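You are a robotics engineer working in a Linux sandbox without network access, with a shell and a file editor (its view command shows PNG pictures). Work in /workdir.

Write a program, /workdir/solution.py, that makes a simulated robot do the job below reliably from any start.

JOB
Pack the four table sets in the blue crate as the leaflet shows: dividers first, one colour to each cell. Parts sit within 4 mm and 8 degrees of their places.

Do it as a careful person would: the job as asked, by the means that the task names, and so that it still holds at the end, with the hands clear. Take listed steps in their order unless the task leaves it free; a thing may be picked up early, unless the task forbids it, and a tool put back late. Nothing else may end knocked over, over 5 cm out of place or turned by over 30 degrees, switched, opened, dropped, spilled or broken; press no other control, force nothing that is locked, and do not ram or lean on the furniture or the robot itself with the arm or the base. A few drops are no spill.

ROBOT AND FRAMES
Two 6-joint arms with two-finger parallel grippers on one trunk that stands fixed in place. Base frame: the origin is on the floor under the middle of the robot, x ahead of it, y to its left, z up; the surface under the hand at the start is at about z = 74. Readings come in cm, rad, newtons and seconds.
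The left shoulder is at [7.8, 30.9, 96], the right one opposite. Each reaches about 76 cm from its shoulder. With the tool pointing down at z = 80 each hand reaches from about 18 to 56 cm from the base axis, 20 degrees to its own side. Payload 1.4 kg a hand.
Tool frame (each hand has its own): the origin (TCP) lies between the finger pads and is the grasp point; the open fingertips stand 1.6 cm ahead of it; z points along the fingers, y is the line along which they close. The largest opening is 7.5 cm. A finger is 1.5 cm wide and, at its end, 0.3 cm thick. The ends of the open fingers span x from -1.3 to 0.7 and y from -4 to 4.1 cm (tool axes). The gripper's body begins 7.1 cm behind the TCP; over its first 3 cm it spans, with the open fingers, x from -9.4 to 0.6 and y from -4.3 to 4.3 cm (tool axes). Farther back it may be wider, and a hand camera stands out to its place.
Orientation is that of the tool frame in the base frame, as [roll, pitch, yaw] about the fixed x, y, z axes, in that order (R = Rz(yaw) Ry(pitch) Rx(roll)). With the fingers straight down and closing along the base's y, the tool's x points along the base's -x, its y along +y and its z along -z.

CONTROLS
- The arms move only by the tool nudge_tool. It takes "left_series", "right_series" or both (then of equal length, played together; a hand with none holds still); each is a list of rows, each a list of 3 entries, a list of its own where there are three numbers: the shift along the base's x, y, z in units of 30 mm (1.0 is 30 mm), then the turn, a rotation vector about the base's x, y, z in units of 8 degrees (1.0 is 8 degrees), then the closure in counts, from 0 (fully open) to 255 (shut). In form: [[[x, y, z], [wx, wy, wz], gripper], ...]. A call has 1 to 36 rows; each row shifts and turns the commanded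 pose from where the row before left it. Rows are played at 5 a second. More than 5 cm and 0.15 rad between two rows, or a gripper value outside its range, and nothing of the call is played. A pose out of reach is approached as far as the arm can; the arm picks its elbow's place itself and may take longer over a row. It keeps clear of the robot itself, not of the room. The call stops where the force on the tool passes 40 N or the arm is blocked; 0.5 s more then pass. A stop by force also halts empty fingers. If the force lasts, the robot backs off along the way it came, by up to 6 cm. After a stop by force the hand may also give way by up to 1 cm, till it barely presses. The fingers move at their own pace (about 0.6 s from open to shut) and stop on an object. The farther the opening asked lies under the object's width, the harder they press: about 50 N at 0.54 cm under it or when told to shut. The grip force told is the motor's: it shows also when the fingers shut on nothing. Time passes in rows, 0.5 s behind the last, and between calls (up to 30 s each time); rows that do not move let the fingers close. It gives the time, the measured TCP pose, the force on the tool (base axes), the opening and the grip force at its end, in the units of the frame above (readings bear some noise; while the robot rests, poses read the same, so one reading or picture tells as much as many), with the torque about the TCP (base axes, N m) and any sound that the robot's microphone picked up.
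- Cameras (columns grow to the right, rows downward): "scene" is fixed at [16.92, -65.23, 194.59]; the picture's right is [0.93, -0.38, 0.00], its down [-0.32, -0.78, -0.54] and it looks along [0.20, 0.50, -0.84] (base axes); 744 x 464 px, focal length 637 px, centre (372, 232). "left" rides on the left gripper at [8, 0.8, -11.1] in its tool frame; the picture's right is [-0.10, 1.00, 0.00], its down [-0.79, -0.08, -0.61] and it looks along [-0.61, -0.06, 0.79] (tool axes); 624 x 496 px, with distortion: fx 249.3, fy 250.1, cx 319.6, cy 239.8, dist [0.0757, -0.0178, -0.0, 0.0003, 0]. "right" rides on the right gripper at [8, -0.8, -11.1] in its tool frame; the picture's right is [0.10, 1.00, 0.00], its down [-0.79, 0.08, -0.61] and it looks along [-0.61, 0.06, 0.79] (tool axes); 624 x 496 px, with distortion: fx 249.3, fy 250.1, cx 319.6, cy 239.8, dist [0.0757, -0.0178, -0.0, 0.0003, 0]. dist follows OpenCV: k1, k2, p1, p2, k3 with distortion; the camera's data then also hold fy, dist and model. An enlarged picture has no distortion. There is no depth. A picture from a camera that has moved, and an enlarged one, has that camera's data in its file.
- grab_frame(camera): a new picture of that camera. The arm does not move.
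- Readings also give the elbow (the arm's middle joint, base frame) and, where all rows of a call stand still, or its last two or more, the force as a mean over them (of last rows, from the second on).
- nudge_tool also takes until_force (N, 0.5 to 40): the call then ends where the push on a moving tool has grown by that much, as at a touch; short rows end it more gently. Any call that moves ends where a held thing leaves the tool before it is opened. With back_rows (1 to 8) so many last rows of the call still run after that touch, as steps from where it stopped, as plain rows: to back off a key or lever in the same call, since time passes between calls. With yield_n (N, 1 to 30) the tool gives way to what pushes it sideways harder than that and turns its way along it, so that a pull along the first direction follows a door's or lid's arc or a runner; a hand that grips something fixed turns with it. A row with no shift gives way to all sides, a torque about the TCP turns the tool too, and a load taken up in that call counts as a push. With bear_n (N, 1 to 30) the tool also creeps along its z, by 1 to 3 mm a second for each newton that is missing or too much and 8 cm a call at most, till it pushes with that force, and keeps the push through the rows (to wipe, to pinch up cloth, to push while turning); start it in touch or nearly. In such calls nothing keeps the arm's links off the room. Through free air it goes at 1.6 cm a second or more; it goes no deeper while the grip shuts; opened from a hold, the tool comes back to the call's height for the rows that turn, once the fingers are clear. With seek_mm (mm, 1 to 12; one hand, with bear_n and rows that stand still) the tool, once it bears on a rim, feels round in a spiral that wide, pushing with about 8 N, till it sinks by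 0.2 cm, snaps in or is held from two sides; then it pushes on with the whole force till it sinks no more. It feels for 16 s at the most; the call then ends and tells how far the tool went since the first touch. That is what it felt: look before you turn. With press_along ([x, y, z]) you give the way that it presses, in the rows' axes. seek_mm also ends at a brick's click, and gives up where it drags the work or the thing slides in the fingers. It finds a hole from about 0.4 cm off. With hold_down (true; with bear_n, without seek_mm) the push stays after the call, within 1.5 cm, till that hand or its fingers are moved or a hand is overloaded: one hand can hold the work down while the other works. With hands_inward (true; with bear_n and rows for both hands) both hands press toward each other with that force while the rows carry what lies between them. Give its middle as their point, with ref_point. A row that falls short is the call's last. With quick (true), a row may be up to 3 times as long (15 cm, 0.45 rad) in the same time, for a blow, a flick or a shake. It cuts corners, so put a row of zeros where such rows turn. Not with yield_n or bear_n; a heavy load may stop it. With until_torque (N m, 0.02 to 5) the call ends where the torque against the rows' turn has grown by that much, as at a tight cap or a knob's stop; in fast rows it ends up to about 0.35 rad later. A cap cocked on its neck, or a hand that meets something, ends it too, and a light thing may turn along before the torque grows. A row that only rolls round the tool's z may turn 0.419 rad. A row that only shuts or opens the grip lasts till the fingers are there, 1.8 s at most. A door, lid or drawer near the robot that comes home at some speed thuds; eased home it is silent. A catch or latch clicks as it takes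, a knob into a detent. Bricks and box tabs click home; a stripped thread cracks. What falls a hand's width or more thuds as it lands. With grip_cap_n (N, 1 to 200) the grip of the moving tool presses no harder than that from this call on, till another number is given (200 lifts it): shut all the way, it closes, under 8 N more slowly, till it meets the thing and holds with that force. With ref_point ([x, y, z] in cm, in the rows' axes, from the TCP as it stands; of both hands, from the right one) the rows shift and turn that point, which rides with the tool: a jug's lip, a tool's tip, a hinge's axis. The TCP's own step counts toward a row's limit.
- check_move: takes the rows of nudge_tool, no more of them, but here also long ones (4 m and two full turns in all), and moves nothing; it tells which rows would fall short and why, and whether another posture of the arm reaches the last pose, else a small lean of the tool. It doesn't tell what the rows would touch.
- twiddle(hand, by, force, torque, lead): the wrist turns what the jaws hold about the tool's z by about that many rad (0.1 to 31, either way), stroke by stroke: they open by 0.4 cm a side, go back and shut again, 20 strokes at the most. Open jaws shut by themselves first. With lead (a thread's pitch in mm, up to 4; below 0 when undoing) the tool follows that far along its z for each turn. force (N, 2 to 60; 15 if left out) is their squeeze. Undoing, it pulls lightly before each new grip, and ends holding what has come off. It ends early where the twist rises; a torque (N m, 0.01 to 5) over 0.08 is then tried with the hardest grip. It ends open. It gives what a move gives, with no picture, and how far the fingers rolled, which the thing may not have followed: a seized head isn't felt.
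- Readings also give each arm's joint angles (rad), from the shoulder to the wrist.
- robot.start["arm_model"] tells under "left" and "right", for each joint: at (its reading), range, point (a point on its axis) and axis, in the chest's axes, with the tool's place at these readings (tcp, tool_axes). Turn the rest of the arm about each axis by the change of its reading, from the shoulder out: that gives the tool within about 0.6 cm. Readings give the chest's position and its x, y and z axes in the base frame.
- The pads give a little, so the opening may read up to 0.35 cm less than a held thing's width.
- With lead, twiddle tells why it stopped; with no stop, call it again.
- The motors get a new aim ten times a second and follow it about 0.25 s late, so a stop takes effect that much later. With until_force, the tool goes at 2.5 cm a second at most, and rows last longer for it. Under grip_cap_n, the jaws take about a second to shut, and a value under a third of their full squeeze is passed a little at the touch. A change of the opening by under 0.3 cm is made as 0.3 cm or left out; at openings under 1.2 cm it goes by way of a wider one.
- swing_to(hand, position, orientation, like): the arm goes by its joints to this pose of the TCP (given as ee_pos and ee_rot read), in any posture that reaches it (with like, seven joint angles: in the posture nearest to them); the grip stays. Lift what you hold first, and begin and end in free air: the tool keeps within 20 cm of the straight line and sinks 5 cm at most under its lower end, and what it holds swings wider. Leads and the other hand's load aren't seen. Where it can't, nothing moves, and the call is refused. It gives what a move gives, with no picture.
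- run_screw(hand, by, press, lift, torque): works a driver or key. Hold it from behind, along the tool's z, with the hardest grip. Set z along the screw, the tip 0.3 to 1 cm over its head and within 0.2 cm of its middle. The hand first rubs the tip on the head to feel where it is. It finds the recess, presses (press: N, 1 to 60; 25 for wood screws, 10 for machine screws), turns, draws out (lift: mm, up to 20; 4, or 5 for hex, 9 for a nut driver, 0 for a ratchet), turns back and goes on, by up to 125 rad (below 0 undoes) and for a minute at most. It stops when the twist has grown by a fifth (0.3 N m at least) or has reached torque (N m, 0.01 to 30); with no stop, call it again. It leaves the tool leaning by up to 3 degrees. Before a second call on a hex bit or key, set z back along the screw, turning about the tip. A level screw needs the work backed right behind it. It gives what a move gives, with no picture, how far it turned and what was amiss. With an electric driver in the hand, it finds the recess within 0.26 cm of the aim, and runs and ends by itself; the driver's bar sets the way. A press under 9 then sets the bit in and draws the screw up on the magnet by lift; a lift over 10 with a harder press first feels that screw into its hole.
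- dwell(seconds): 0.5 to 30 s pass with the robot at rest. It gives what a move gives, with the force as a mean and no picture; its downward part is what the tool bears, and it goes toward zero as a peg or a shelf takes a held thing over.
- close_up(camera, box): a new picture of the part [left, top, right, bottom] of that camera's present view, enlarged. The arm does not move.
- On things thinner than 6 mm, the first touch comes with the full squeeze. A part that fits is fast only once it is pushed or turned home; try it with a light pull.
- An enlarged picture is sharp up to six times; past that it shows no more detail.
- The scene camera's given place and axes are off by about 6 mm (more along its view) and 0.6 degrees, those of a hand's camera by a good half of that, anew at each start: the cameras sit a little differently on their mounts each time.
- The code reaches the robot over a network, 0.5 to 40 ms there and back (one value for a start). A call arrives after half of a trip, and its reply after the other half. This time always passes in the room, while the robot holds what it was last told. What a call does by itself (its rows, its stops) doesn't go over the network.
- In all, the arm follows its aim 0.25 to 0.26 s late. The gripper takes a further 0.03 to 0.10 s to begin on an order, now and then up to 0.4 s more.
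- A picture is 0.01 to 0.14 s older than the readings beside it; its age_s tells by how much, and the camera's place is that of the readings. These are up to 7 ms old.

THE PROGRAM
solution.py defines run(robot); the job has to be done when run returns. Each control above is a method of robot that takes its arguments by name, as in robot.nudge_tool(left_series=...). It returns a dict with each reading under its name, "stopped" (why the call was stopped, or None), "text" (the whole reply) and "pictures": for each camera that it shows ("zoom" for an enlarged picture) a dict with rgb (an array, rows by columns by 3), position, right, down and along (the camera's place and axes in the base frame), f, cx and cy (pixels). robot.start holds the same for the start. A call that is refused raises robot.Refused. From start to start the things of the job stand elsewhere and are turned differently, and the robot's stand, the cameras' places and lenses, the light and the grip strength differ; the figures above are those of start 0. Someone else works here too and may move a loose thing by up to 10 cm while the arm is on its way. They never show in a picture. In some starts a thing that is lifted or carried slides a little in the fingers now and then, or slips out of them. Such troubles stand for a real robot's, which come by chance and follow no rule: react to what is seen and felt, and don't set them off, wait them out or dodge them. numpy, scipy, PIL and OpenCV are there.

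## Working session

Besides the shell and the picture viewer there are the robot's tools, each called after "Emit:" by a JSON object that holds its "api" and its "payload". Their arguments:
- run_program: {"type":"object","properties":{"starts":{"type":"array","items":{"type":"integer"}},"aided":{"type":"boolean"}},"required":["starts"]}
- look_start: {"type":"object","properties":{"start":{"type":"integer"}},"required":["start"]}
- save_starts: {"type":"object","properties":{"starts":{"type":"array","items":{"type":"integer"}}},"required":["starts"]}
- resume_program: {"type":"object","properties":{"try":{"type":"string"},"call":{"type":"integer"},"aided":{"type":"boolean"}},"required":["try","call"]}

Start 0 reads:
time: 0.0
left_ee_pos: [28.34, 42.91, 95.88]
left_ee_rot: [3.14, -0.01, -3.135]
left_force: [0.5, 0.3, -1.0]
left_moment: [-0.03, 0.0, -0.03]
left_finger_gap: 7.51
left_finger_force: 0.0
left_joint angles: [-0.447, 0.106, 0.0, 1.798, 1.246, 1.578, -0.44]
left_elbow: [10.3, 32.1, 122.21]
right_ee_pos: [34.86, -24.87, 96.01]
right_ee_rot: [3.129, 0.0, -3.14]
right_force: [0.4, -0.6, 0.2]
right_moment: [-0.01, 0.0, 0.05]
right_finger_gap: 7.51
right_finger_force: 0.0
right_joint angles: [0.147, 0.246, 0.0, 1.627, 1.267, 1.559, 0.145]
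right_elbow: [14.41, -28.79, 121.58]
chest position: [0.0, -0.01, 96.01]
chest axes: [[1.0, 0.0, 0.0], [0.0, 1.0, 0.0], [0.0, 0.0, 1.0]]
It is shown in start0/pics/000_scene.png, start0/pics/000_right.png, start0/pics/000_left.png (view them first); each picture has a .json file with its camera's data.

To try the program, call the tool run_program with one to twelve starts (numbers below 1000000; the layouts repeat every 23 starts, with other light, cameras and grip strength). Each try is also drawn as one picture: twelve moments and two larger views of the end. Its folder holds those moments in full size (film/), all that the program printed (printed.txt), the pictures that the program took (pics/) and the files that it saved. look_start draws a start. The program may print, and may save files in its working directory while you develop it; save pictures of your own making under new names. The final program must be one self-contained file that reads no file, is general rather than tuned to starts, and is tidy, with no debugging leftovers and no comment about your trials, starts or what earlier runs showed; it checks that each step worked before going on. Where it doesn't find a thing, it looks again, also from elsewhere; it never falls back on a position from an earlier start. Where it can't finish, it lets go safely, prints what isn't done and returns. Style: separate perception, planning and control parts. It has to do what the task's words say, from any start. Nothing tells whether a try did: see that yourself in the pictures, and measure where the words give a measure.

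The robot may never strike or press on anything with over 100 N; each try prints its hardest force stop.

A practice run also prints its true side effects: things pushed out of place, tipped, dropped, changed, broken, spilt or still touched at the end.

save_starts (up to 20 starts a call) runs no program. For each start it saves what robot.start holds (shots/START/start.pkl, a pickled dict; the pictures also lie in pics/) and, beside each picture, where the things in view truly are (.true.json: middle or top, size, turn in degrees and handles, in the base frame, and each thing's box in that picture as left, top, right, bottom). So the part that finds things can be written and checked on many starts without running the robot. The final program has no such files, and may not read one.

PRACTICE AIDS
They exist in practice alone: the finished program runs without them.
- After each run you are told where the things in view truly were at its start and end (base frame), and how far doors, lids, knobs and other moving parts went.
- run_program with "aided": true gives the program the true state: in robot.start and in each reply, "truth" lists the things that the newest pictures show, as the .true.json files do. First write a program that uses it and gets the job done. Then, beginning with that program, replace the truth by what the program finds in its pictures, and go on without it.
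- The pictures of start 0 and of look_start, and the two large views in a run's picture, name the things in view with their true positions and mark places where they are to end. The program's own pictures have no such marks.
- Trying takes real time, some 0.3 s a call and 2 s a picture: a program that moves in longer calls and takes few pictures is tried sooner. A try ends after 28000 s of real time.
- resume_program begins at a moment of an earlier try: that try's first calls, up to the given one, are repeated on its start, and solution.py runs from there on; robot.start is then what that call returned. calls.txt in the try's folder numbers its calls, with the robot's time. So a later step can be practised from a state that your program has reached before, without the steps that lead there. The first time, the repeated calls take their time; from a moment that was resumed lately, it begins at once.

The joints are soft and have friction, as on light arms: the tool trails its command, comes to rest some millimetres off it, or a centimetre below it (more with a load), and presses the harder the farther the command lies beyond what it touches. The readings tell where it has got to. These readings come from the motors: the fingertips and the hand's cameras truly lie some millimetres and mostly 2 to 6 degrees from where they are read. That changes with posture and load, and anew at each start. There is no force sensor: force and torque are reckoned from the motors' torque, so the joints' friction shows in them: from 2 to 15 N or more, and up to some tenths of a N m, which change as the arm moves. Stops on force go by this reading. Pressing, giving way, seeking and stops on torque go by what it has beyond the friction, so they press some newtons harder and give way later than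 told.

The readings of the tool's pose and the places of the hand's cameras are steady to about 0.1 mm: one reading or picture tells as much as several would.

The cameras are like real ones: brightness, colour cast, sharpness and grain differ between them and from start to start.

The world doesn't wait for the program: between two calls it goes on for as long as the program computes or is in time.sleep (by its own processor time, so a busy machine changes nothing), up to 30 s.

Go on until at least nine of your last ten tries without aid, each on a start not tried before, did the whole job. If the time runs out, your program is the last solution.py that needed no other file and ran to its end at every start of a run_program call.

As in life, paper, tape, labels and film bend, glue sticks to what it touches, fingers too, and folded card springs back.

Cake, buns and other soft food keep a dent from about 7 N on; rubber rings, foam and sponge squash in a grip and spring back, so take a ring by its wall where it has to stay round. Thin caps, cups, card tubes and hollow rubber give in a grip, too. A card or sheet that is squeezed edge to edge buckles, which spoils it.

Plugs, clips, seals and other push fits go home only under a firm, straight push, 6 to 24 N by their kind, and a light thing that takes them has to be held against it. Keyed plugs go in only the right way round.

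```bash
cd /workdir; ls -laR . | head -50; cat start0/pics/*.json; nproc; free -g; python3 -c "import cv2, scipy, numpy; print(cv2.__version__, scipy.__version__, numpy.__version__)"; python3 --version
```

```text
.:
total 16
drwxr-xr-x  4 agent agent 4096 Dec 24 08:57 .
drwxr-xr-x 22 root  root  4096 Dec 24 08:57 ..
drwxr-xr-x  2 agent agent 4096 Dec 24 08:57 pics
drwxr-xr-x  3 agent agent 4096 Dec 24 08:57 start0

./pics:
total 8
drwxr-xr-x 2 agent agent 4096 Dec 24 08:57 .
drwxr-xr-x 4 agent agent 4096 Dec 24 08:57 ..

./start0:
total 12
drwxr-xr-x 3 agent agent 4096 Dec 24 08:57 .
drwxr-xr-x 4 agent agent 4096 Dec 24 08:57 ..
drwxr-xr-x 2 agent agent 4096 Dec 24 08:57 pics

./start0/pics:
total 1344
drwxr-xr-x 2 agent agent   4096 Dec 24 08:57 .
drwxr-xr-x 3 agent agent   4096 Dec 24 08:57 ..
-rw-r--r-- 1 agent agent    273 Jan  1  1970 000_left.json
-rw-r--r-- 1 agent agent 456104 Jan  1  1970 000_left.png
-rw-r--r-- 1 agent agent    271 Jan  1  1970 000_right.json
-rw-r--r-- 1 agent agent 411699 Jan  1  1970 000_right.png
-rw-r--r-- 1 agent agent    195 Jan  1  1970 000_scene.json
-rw-r--r-- 1 agent agent 481631 Jan  1  1970 000_scene.png
{"position": [20.41, 43.71, 107.07], "right": [0.0918, 0.9958, 0.0007], "down": [0.7945, -0.0737, 0.6028], "along": [0.6002, -0.0548, -0.7979], "f": 249.3, "cx": 319.6, "cy": 239.8, "fy": 250.1, "dist": [0.0757, -0.0178, -0.0, 0.0003, 0], "model": "radial", "age_s": 0.117}{"position": [26.86, -25.83, 107.15], "right": [-0.0993, 0.9949, 0.0124], "down": [0.7874, 0.0709, 0.6124], "along": [0.6085, 0.0707, -0.7904], "f": 249.3, "cx": 319.6, "cy": 239.8, "fy": 250.1, "dist": [0.0757, -0.0178, -0.0, 0.0003, 0], "model": "radial", "age_s": 0.1}{"position": [16.92, -65.23, 194.59], "right": [0.9269, -0.3753, 0.0], "down": [-0.3156, -0.7795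, -0.541], "along": [0.2031, 0.5015, -0.841], "f": 637.4, "cx": 372.0, "cy": 232.0, "age_s": 0.123}2
               total        used        free      shared  buff/cache   available
Mem:               3           0           3           0           0           3
Swap:              0           0           0
4.12.0 1.16.1 2.3.5
Python 3.13.15
```

View /workdir/start0/pics/000_scene.png

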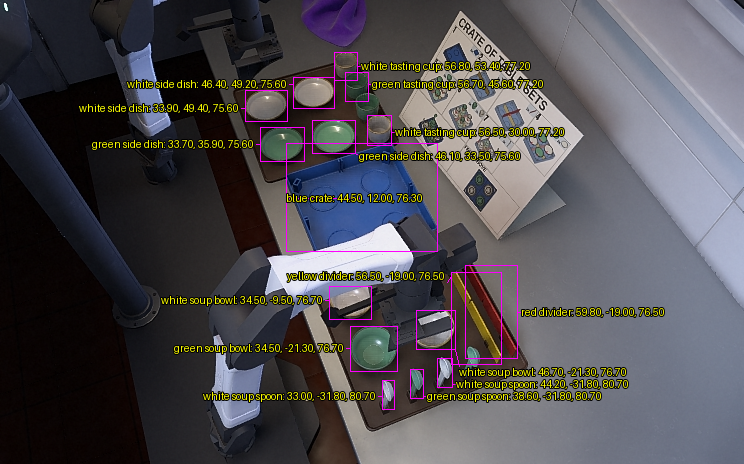

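View /workdir/start0/pics/000_right.png

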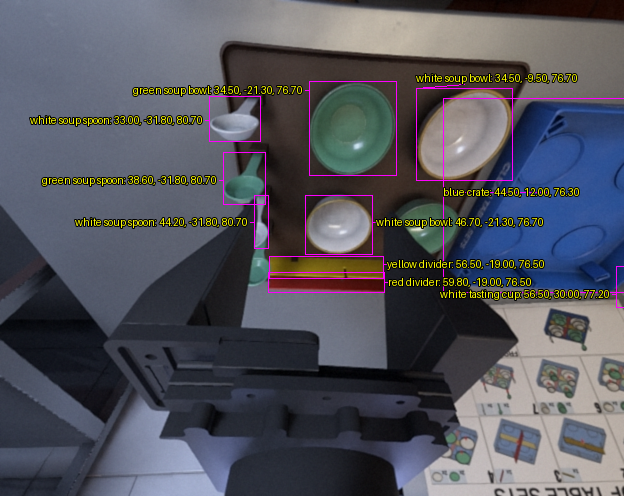

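View /workdir/start0/pics/000_left.png

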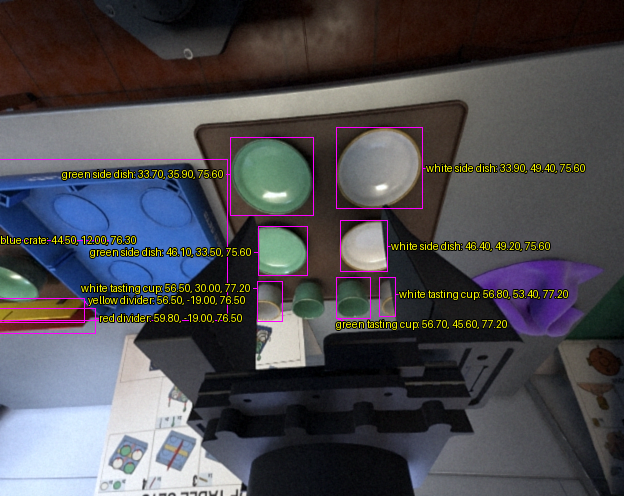

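Emit:
{"api": "save_starts", "payload": {"starts": [0,1,2,3,4,5,6,7,8,9,10,11,12,13,14,15,16,17,18,19]}}

```text
shots/0: start.pkl, pics/000_scene.true.json, pics/000_right.true.json, pics/000_left.true.json
shots/1: start.pkl, pics/000_scene.true.json, pics/000_right.true.json, pics/000_left.true.json
shots/2: start.pkl, pics/000_scene.true.json, pics/000_right.true.json, pics/000_left.true.json
shots/3: start.pkl, pics/000_scene.true.json, pics/000_right.true.json, pics/000_left.true.json
shots/4: start.pkl, pics/000_scene.true.json, pics/000_right.true.json, pics/000_left.true.json
shots/5: start.pkl, pics/000_scene.true.json, pics/000_right.true.json, pics/000_left.true.json
shots/6: start.pkl, pics/000_scene.true.json, pics/000_right.true.json, pics/000_left.true.json
shots/7: start.pkl, pics/000_scene.true.json, pics/000_right.true.json, pics/000_left.true.json
shots/8: start.pkl, pics/000_scene.true.json, pics/000_right.true.json, pics/000_left.true.json
shots/9: start.pkl, pics/000_scene.true.json, pics/000_right.true.json, pics/000_left.true.json
shots/10: start.pkl, pics/000_scene.true.json, pics/000_right.true.json, pics/000_left.true.json
shots/11: start.pkl, pics/000_scene.true.json, pics/000_right.true.json, pics/000_left.true.json
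shots/12: start.pkl, pics/000_scene.true.json, pics/000_right.true.json, pics/000_left.true.json
shots/13: start.pkl, pics/000_scene.true.json, pics/000_right.true.json, pics/000_left.true.json
shots/14: start.pkl, pics/000_scene.true.json, pics/000_right.true.json, pics/000_left.true.json
shots/15: start.pkl, pics/000_scene.true.json, pics/000_right.true.json, pics/000_left.true.json
shots/16: start.pkl, pics/000_scene.true.json, pics/000_right.true.json, pics/000_left.true.json
shots/17: start.pkl, pics/000_scene.true.json, pics/000_right.true.json, pics/000_left.true.json
shots/18: start.pkl, pics/000_scene.true.json, pics/000_right.true.json, pics/000_left.true.json
shots/19: start.pkl, pics/000_scene.true.json, pics/000_right.true.json, pics/000_left.true.json
```

Emit:
{"api": "look_start", "payload": {"start": 1}}

```text
time: 0.0
left_ee_pos: [22.74, 50.35, 95.72]
left_ee_rot: [3.138, -0.003, -3.131]
left_force: [0.5, 0.5, -0.2]
left_moment: [-0.01, 0.02, 0.05]
left_finger_gap: 7.5
left_finger_force: 0.0
left_joint angles: [-0.764, 0.087, 0.0, 1.826, 1.229, 1.574, -0.756]
left_elbow: [9.1, 33.0, 122.31]
right_ee_pos: [28.83, -41.56, 95.69]
right_ee_rot: [-3.14, -0.021, 3.134]
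right_force: [-0.2, 0.3, 0.6]
right_moment: [-0.02, 0.01, -0.03]
right_finger_gap: 7.5
right_finger_force: 0.0
right_joint angles: [-0.398, 0.112, 0.0, 1.803, 1.244, 1.58, -0.391]
right_elbow: [10.6, -31.88, 122.19]
chest position: [-0.0, 0.01, 95.99]
chest axes: [[1.0, 0.0004, 0.0], [-0.0004, 1.0, 0.0], [0.0, 0.0, 1.0]]
pictures: runs/002_start1/pics/000_scene.png, runs/002_start1/pics/000_right.png, runs/002_start1/pics/000_left.png
```

```bash
cd /workdir; ls -R shots/0 runs; cat shots/0/pics/000_scene.true.json; echo; cat shots/1/pics/000_scene.true.json; python3 -c "
import pickle
d=pickle.load(open('shots/0/start.pkl','rb'))
for k,v in d.items():
    if k=='pictures':
        for c,p in v.items(): print(c,{a:(b if a!='rgb' else b.shape) for a,b in p.items()})
    else: print(k,repr(v))
"
```

```text
runs:
002_start1

runs/002_start1:
pics

runs/002_start1/pics:
000_left.json
000_left.png
000_right.json
000_right.png
000_scene.json
000_scene.png

shots/0:
pics
start.pkl

shots/0/pics:
000_left.json
000_left.png
000_left.true.json
000_right.json
000_right.png
000_right.true.json
000_scene.json
000_scene.png
000_scene.true.json
{"time_s": 0.0, "things": [{"name": "blue crate", "centre": [44.5, 12.0, 76.3], "size": [26.2, 26.2, 4.6], "yaw": -90.0, "tilt": 0, "foot_top_z": [74.0, 78.6], "box": [286, 143, 437, 251]}, {"name": "yellow divider", "centre": [56.5, -19.0, 76.5], "size": [25.4, 0.3, 4.2], "yaw": -90.0, "tilt": 0, "foot_top_z": [74.4, 78.6], "box": [451, 272, 501, 364]}, {"name": "red divider", "centre": [59.8, -19.0, 76.5], "size": [25.4, 0.3, 4.2], "yaw": -90.0, "tilt": 0, "foot_top_z": [74.4, 78.6], "box": [465, 265, 517, 358]}, {"name": "white side dish", "centre": [33.9, 49.4, 75.6], "size": [10.4, 10.4, 2.4], "yaw": -91.0, "tilt": 0, "foot_top_z": [74.4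, 76.8], "box": [245, 90, 287, 121]}, {"name": "white soup bowl", "centre": [34.5, -9.5, 76.7], "size": [9.0, 9.0, 4.7], "yaw": -90.0, "tilt": 0, "foot_top_z": [74.4, 79.1], "box": [329, 286, 371, 319]}, {"name": "white tasting cup", "centre": [56.8, 53.4, 77.2], "size": [5.8, 5.8, 5.6], "yaw": -91.0, "tilt": 0, "foot_top_z": [74.4, 80.0], "box": [334, 52, 357, 80]}, {"name": "white soup spoon", "centre": [33.0, -31.8, 80.7], "size": [3.8, 1.1, 12.6], "yaw": -90.0, "tilt": 2, "foot_top_z": [74.4, 87.0], "box": [382, 380, 394, 409]}, {"name": "green side dish", "centre": [33.7, 35.9, 75.6], "size": [10.4, 10.4, 2.4], "yaw": -91.0, "tilt": 0, "foot_top_z": [74.4, 76.8], "box": [260, 127, 304, 161]}, {"name": "green soup bowl", "centre": [34.5, -21.3, 76.7], "size": [9.0, 9.0, 4.7], "yaw": -90.0, "tilt": 0, "foot_top_z": [74.4, 79.1], "box": [350, 326, 397, 371]}, {"name": "green tasting cup", "centre": [56.7, 45.6, 77.2], "size": [5.8, 5.8, 5.6], "yaw": -91.0, "tilt": 0, "foot_top_z": [74.4, 80.0], "box": [345, 72, 368, 101]}, {"name": "green soup spoon", "centre": [38.6, -31.8, 80.7], "size": [3.8, 1.1, 12.6], "yaw": -90.0, "tilt": 2, "foot_top_z": [74.4, 87.0], "box": [410, 369, 423, 398]}, {"name": "white side dish", "centre": [46.4, 49.2, 75.6], "size": [10.4, 10.4, 2.4], "yaw": -91.0, "tilt": 0, "foot_top_z": [74.4, 76.8], "box": [293, 77, 334, 108]}, {"name": "white soup bowl", "centre": [46.7, -21.3, 76.7], "size": [9.0, 9.0, 4.7], "yaw": -90.0, "tilt": 0, "foot_top_z": [74.4, 79.1], "box": [416, 310, 455, 349]}, {"name": "white tasting cup", "centre": [56.5, 30.0, 77.2], "size": [5.8, 5.8, 5.6], "yaw": -91.0, "tilt": 0, "foot_top_z": [74.4, 80.0], "box": [367, 115, 391, 145]}, {"name": "white soup spoon", "centre": [44.2, -31.8, 80.7], "size": [3.8, 1.1, 12.6], "yaw":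 -90.0, "tilt": 2, "foot_top_z": [74.4, 87.0], "box": [437, 358, 452, 387]}, {"name": "green side dish", "centre": [46.1, 33.5, 75.6], "size": [10.4, 10.4, 2.4], "yaw": 90.0, "tilt": 0, "foot_top_z": [74.4, 76.8], "box": [312, 120, 355, 153]}]}
{"time_s": 0.0, "things": [{"name": "blue crate", "centre": [44.5, 27.0, 76.3], "size": [26.2, 26.2, 4.6], "yaw": -90.0, "tilt": 0, "foot_top_z": [74.0, 78.6], "box": [288, 203, 410, 295]}, {"name": "yellow divider", "centre": [56.5, -4.0, 76.5], "size": [25.4, 0.3, 4.2], "yaw": -90.0, "tilt": 0, "foot_top_z": [74.4, 78.6], "box": [373, 171, 434, 209]}, {"name": "red divider", "centre": [59.8, -4.0, 76.5], "size": [25.4, 0.3, 4.2], "yaw": -90.0, "tilt": 0, "foot_top_z": [74.4, 78.6], "box": [367, 181, 398, 204]}, {"name": "white side dish", "centre": [34.7, 64.2, 75.6], "size": [10.4, 10.4, 2.4], "yaw": -90.0, "tilt": 0, "foot_top_z": [74.4, 76.8], "box": [233, 307, 274, 338]}, {"name": "white soup bowl", "centre": [34.5, 5.5, 76.7], "size": [9.0, 9.0, 4.7], "yaw": -90.0, "tilt": 0, "foot_top_z": [74.4, 79.1], "box": [433, 219, 442, 241]}, {"name": "white tasting cup", "centre": [57.5, 68.5, 77.2], "size": [5.8, 5.8, 5.6], "yaw": -90.0, "tilt": 0, "foot_top_z": [74.4, 80.0], "box": [186, 264, 209, 290]}, {"name": "white soup spoon", "centre": [33.0, -16.8, 80.7], "size": [3.8, 1.1, 12.6], "yaw": -90.0, "tilt": 2, "foot_top_z": [74.4, 87.0], "box": [482, 182, 491, 210]}, {"name": "green side dish", "centre": [34.7, 50.7, 75.6], "size": [10.4, 10.4, 2.4], "yaw": -90.0, "tilt": 0, "foot_top_z": [74.4, 76.8], "box": [279, 285, 318, 314]}, {"name": "green soup bowl", "centre": [34.5, -6.3, 76.7], "size": [9.0, 9.0, 4.7], "yaw": -90.0, "tilt": 0, "foot_top_z": [74.4, 79.1], "box": [441, 204, 471, 229]}, {"name": "green tasting cup", "centre":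 [57.5, 60.7, 77.2], "size": [5.8, 5.8, 5.6], "yaw": -90.0, "tilt": 0, "foot_top_z": [74.4, 80.0], "box": [212, 252, 234, 278]}, {"name": "green soup spoon", "centre": [38.6, -16.8, 80.7], "size": [3.8, 1.1, 12.6], "yaw": -90.0, "tilt": 2, "foot_top_z": [74.4, 87.0], "box": [469, 174, 478, 202]}, {"name": "white side dish", "centre": [47.2, 64.2, 75.6], "size": [10.4, 10.4, 2.4], "yaw": -90.0, "tilt": 0, "foot_top_z": [74.4, 76.8], "box": [211, 281, 251, 309]}, {"name": "white soup bowl", "centre": [46.7, -6.3, 76.7], "size": [9.0, 9.0, 4.7], "yaw": -90.0, "tilt": 0, "foot_top_z": [74.4, 79.1], "box": [432, 187, 444, 209]}, {"name": "white tasting cup", "centre": [57.5, 45.1, 77.2], "size": [5.8, 5.8, 5.6], "yaw": -90.0, "tilt": 0, "foot_top_z": [74.4, 80.0], "box": [262, 231, 282, 256]}, {"name": "white soup spoon", "centre": [44.2, -16.8, 80.7], "size": [3.8, 1.1, 12.6], "yaw": -90.0, "tilt": 2, "foot_top_z": [74.4, 87.0], "box": [457, 166, 466, 194]}, {"name": "green side dish", "centre": [47.2, 50.7, 75.6], "size": [10.4, 10.4, 2.4], "yaw": -90.0, "tilt": 0, "foot_top_z": [74.4, 76.8], "box": [256, 261, 293, 288]}]}stopped None
text 'time: 0.0\nleft_ee_pos: [28.34, 42.91, 95.88]\nleft_ee_rot: [3.14, -0.01, -3.135]\nleft_force: [0.5, 0.3, -1.0]\nleft_moment: [-0.03, 0.0, -0.03]\nleft_finger_gap: 7.51\nleft_finger_force: 0.0\nleft_joint angles: [-0.447, 0.106, 0.0, 1.798, 1.246, 1.578, -0.44]\nleft_elbow: [10.3, 32.1, 122.21]\nright_ee_pos: [34.86, -24.87, 96.01]\nright_ee_rot: [3.129, 0.0, -3.14]\nright_force: [0.4, -0.6, 0.2]\nright_moment: [-0.01, 0.0, 0.05]\nright_finger_gap: 7.51\nright_finger_force: 0.0\nright_joint angles: [0.147, 0.246, 0.0, 1.627, 1.267, 1.559, 0.145]\nright_elbow: [14.41, -28.79, 121.58]\nchest position: [0.0, -0.01, 96.01]\nchest axes: [[1.0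, 0.0, 0.0], [0.0, 1.0, 0.0], [0.0, 0.0, 1.0]]'
time 0.0
left_ee_pos [28.34, 42.91, 95.88]
left_ee_rot [3.14, -0.01, -3.135]
left_force [0.5, 0.3, -1.0]
left_moment [-0.03, 0.0, -0.03]
left_finger_gap 7.51
left_finger_force 0.0
left_joint angles [-0.447, 0.106, 0.0, 1.798, 1.246, 1.578, -0.44]
left_elbow [10.3, 32.1, 122.21]
right_ee_pos [34.86, -24.87, 96.01]
right_ee_rot [3.129, 0.0, -3.14]
right_force [0.4, -0.6, 0.2]
right_moment [-0.01, 0.0, 0.05]
right_finger_gap 7.51
right_finger_force 0.0
right_joint angles [0.147, 0.246, 0.0, 1.627, 1.267, 1.559, 0.145]
right_elbow [14.41, -28.79, 121.58]
chest position [0.0, -0.01, 96.01]
chest axes [[1.0, 0.0, 0.0], [0.0, 1.0, 0.0], [0.0, 0.0, 1.0]]
scene {'position': array([ 16.92, -65.23, 194.59]), 'right': array([ 0.9269, -0.3753,  0.    ]), 'down': array([-0.3156, -0.7795, -0.541 ]), 'along': array([ 0.2031,  0.5015, -0.841 ]), 'f': 637.4, 'cx': 372.0, 'cy': 232.0, 'age_s': 0.123, 'rgb': (464, 744, 3)}
right {'position': array([ 26.86, -25.83, 107.15]), 'right': array([-0.0993,  0.9949,  0.0124]), 'down': array([0.7874, 0.0709, 0.6124]), 'along': array([ 0.6085,  0.0707, -0.7904]), 'f': 249.3, 'cx': 319.6, 'cy': 239.8, 'fy': 250.1, 'dist': array([ 0.0757, -0.0178, -0.    ,  0.0003,  0.    ]), 'model': 'radial', 'age_s': 0.1, 'rgb': (496, 624, 3)}
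left {'position': array([ 20.41,  43.71, 107.07]), 'right': array([9.180e-02, 9.958e-01, 7.000e-04]), 'down': array([ 0.7945, -0.0737,  0.6028]), 'along': array([ 0.6002, -0.0548, -0.7979]), 'f': 249.3, 'cx': 319.6, 'cy': 239.8, 'fy': 250.1, 'dist': array([ 0.0757, -0.0178, -0.    ,  0.0003,  0.    ]), 'model': 'radial', 'age_s': 0.117, 'rgb': (496, 624, 3)}
arm_model {'left': {'at': [-0.44698, 0.10681, 0.0, 1.79786, 1.24617, 1.57743, -0.44035], 'range': [[-2.58309, 3.01942], [-1.53589, 2.05949], [0.0, 0.0], [0.03491, 3.05433], [-1.53589, 1.53589], [0.03491, 3.10669], [-2.05949, 2.05949]], 'point': [[6.0, 30.0, -4.09], [7.8, 30.86, 0.0], [7.8, 30.86, 0.0], [10.34, 32.08, 26.25], [32.99, 42.93, 23.89], [36.49, 44.62, 16.45], [32.89, 42.92, 12.96]], 'axis': [[0.0, 0.0, -1.0], [-0.4323, 0.9017, 0.0], [0.0, 0.0, 0.0], [-0.4323, 0.9017, 0.0], [-0.4323, 0.9017, 0.0], [0.9017, 0.4323, -0.0091], [0.0111, -0.0021, 0.9999]], 'slides': [False, False, False, False, False, False, False], 'tcp': [28.34, 42.91, -0.09], 'tool_axes': [[-0.9999, -0.0066, 0.0111], [-0.0066, 1.0, 0.0022], [-0.0111, 0.0021, -0.9999]]}, 'right': {'at': [0.14713, 0.24662, 0.0, 1.6263, 1.26693, 1.5584, 0.14486], 'range': [[-2.58309, 3.01942], [-1.53589, 2.05949], [0.0, 0.0], [0.03491, 3.05433], [-1.53589, 1.53589], [0.03491, 3.10669], [-2.05949, 2.05949]], 'point': [[6.0, -30.0, -4.09], [7.98, -29.7, 0.0], [7.98, -29.7, 0.0], [14.35, -28.76, 25.6], [39.26, -25.07, 24.04], [43.18, -24.49, 16.65], [39.27, -25.03, 13.11]], 'axis': [[0.0, 0.0, 1.0], [-0.1465, 0.9892, 0.0], [0.0, 0.0, 0.0], [-0.1465, 0.9892, 0.0], [-0.1465, 0.9892, 0.0], [-0.9892, -0.1465, -0.0016], [-0.0002, 0.0124, -0.9999]], 'slides': [False, False, False, False, False, False, False], 'tcp': [34.87, -24.87, 0.01], 'tool_axes': [[-1.0, -0.0022, 0.0002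], [-0.0022, 0.9999, 0.0124], [-0.0002, 0.0124, -0.9999]]}}
```

View /workdir/runs/002_start1/pics/000_scene.png

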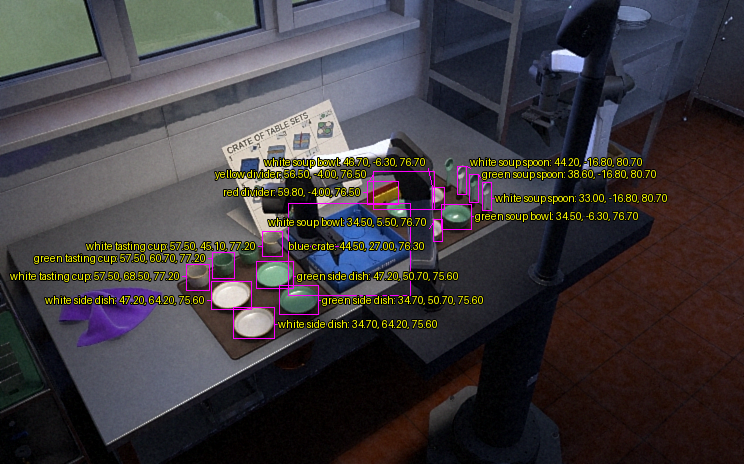

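Emit:
{"api": "save_starts", "payload": {"starts": [20,21,22,23,24,25,26,27,28,29,30,31,32,33,34,35,36,37,38,39]}}

```text
shots/20: start.pkl, pics/000_scene.true.json, pics/000_right.true.json, pics/000_left.true.json
shots/21: start.pkl, pics/000_scene.true.json, pics/000_right.true.json, pics/000_left.true.json
shots/22: start.pkl, pics/000_scene.true.json, pics/000_right.true.json, pics/000_left.true.json
shots/23: start.pkl, pics/000_scene.true.json, pics/000_right.true.json, pics/000_left.true.json
shots/24: start.pkl, pics/000_scene.true.json, pics/000_right.true.json, pics/000_left.true.json
shots/25: start.pkl, pics/000_scene.true.json, pics/000_right.true.json, pics/000_left.true.json
shots/26: start.pkl, pics/000_scene.true.json, pics/000_right.true.json, pics/000_left.true.json
shots/27: start.pkl, pics/000_scene.true.json, pics/000_right.true.json, pics/000_left.true.json
shots/28: start.pkl, pics/000_scene.true.json, pics/000_right.true.json, pics/000_left.true.json
shots/29: start.pkl, pics/000_scene.true.json, pics/000_right.true.json, pics/000_left.true.json
shots/30: start.pkl, pics/000_scene.true.json, pics/000_right.true.json, pics/000_left.true.json
shots/31: start.pkl, pics/000_scene.true.json, pics/000_right.true.json, pics/000_left.true.json
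shots/32: start.pkl, pics/000_scene.true.json, pics/000_right.true.json, pics/000_left.true.json
shots/33: start.pkl, pics/000_scene.true.json, pics/000_right.true.json, pics/000_left.true.json
shots/34: start.pkl, pics/000_scene.true.json, pics/000_right.true.json, pics/000_left.true.json
shots/35: start.pkl, pics/000_scene.true.json, pics/000_right.true.json, pics/000_left.true.json
shots/36: start.pkl, pics/000_scene.true.json, pics/000_right.true.json, pics/000_left.true.json
shots/37: start.pkl, pics/000_scene.true.json, pics/000_right.true.json, pics/000_left.true.json
shots/38: start.pkl, pics/000_scene.true.json, pics/000_right.true.json, pics/000_left.true.json
shots/39: start.pkl, pics/000_scene.true.json, pics/000_right.true.json, pics/000_left.true.json
```

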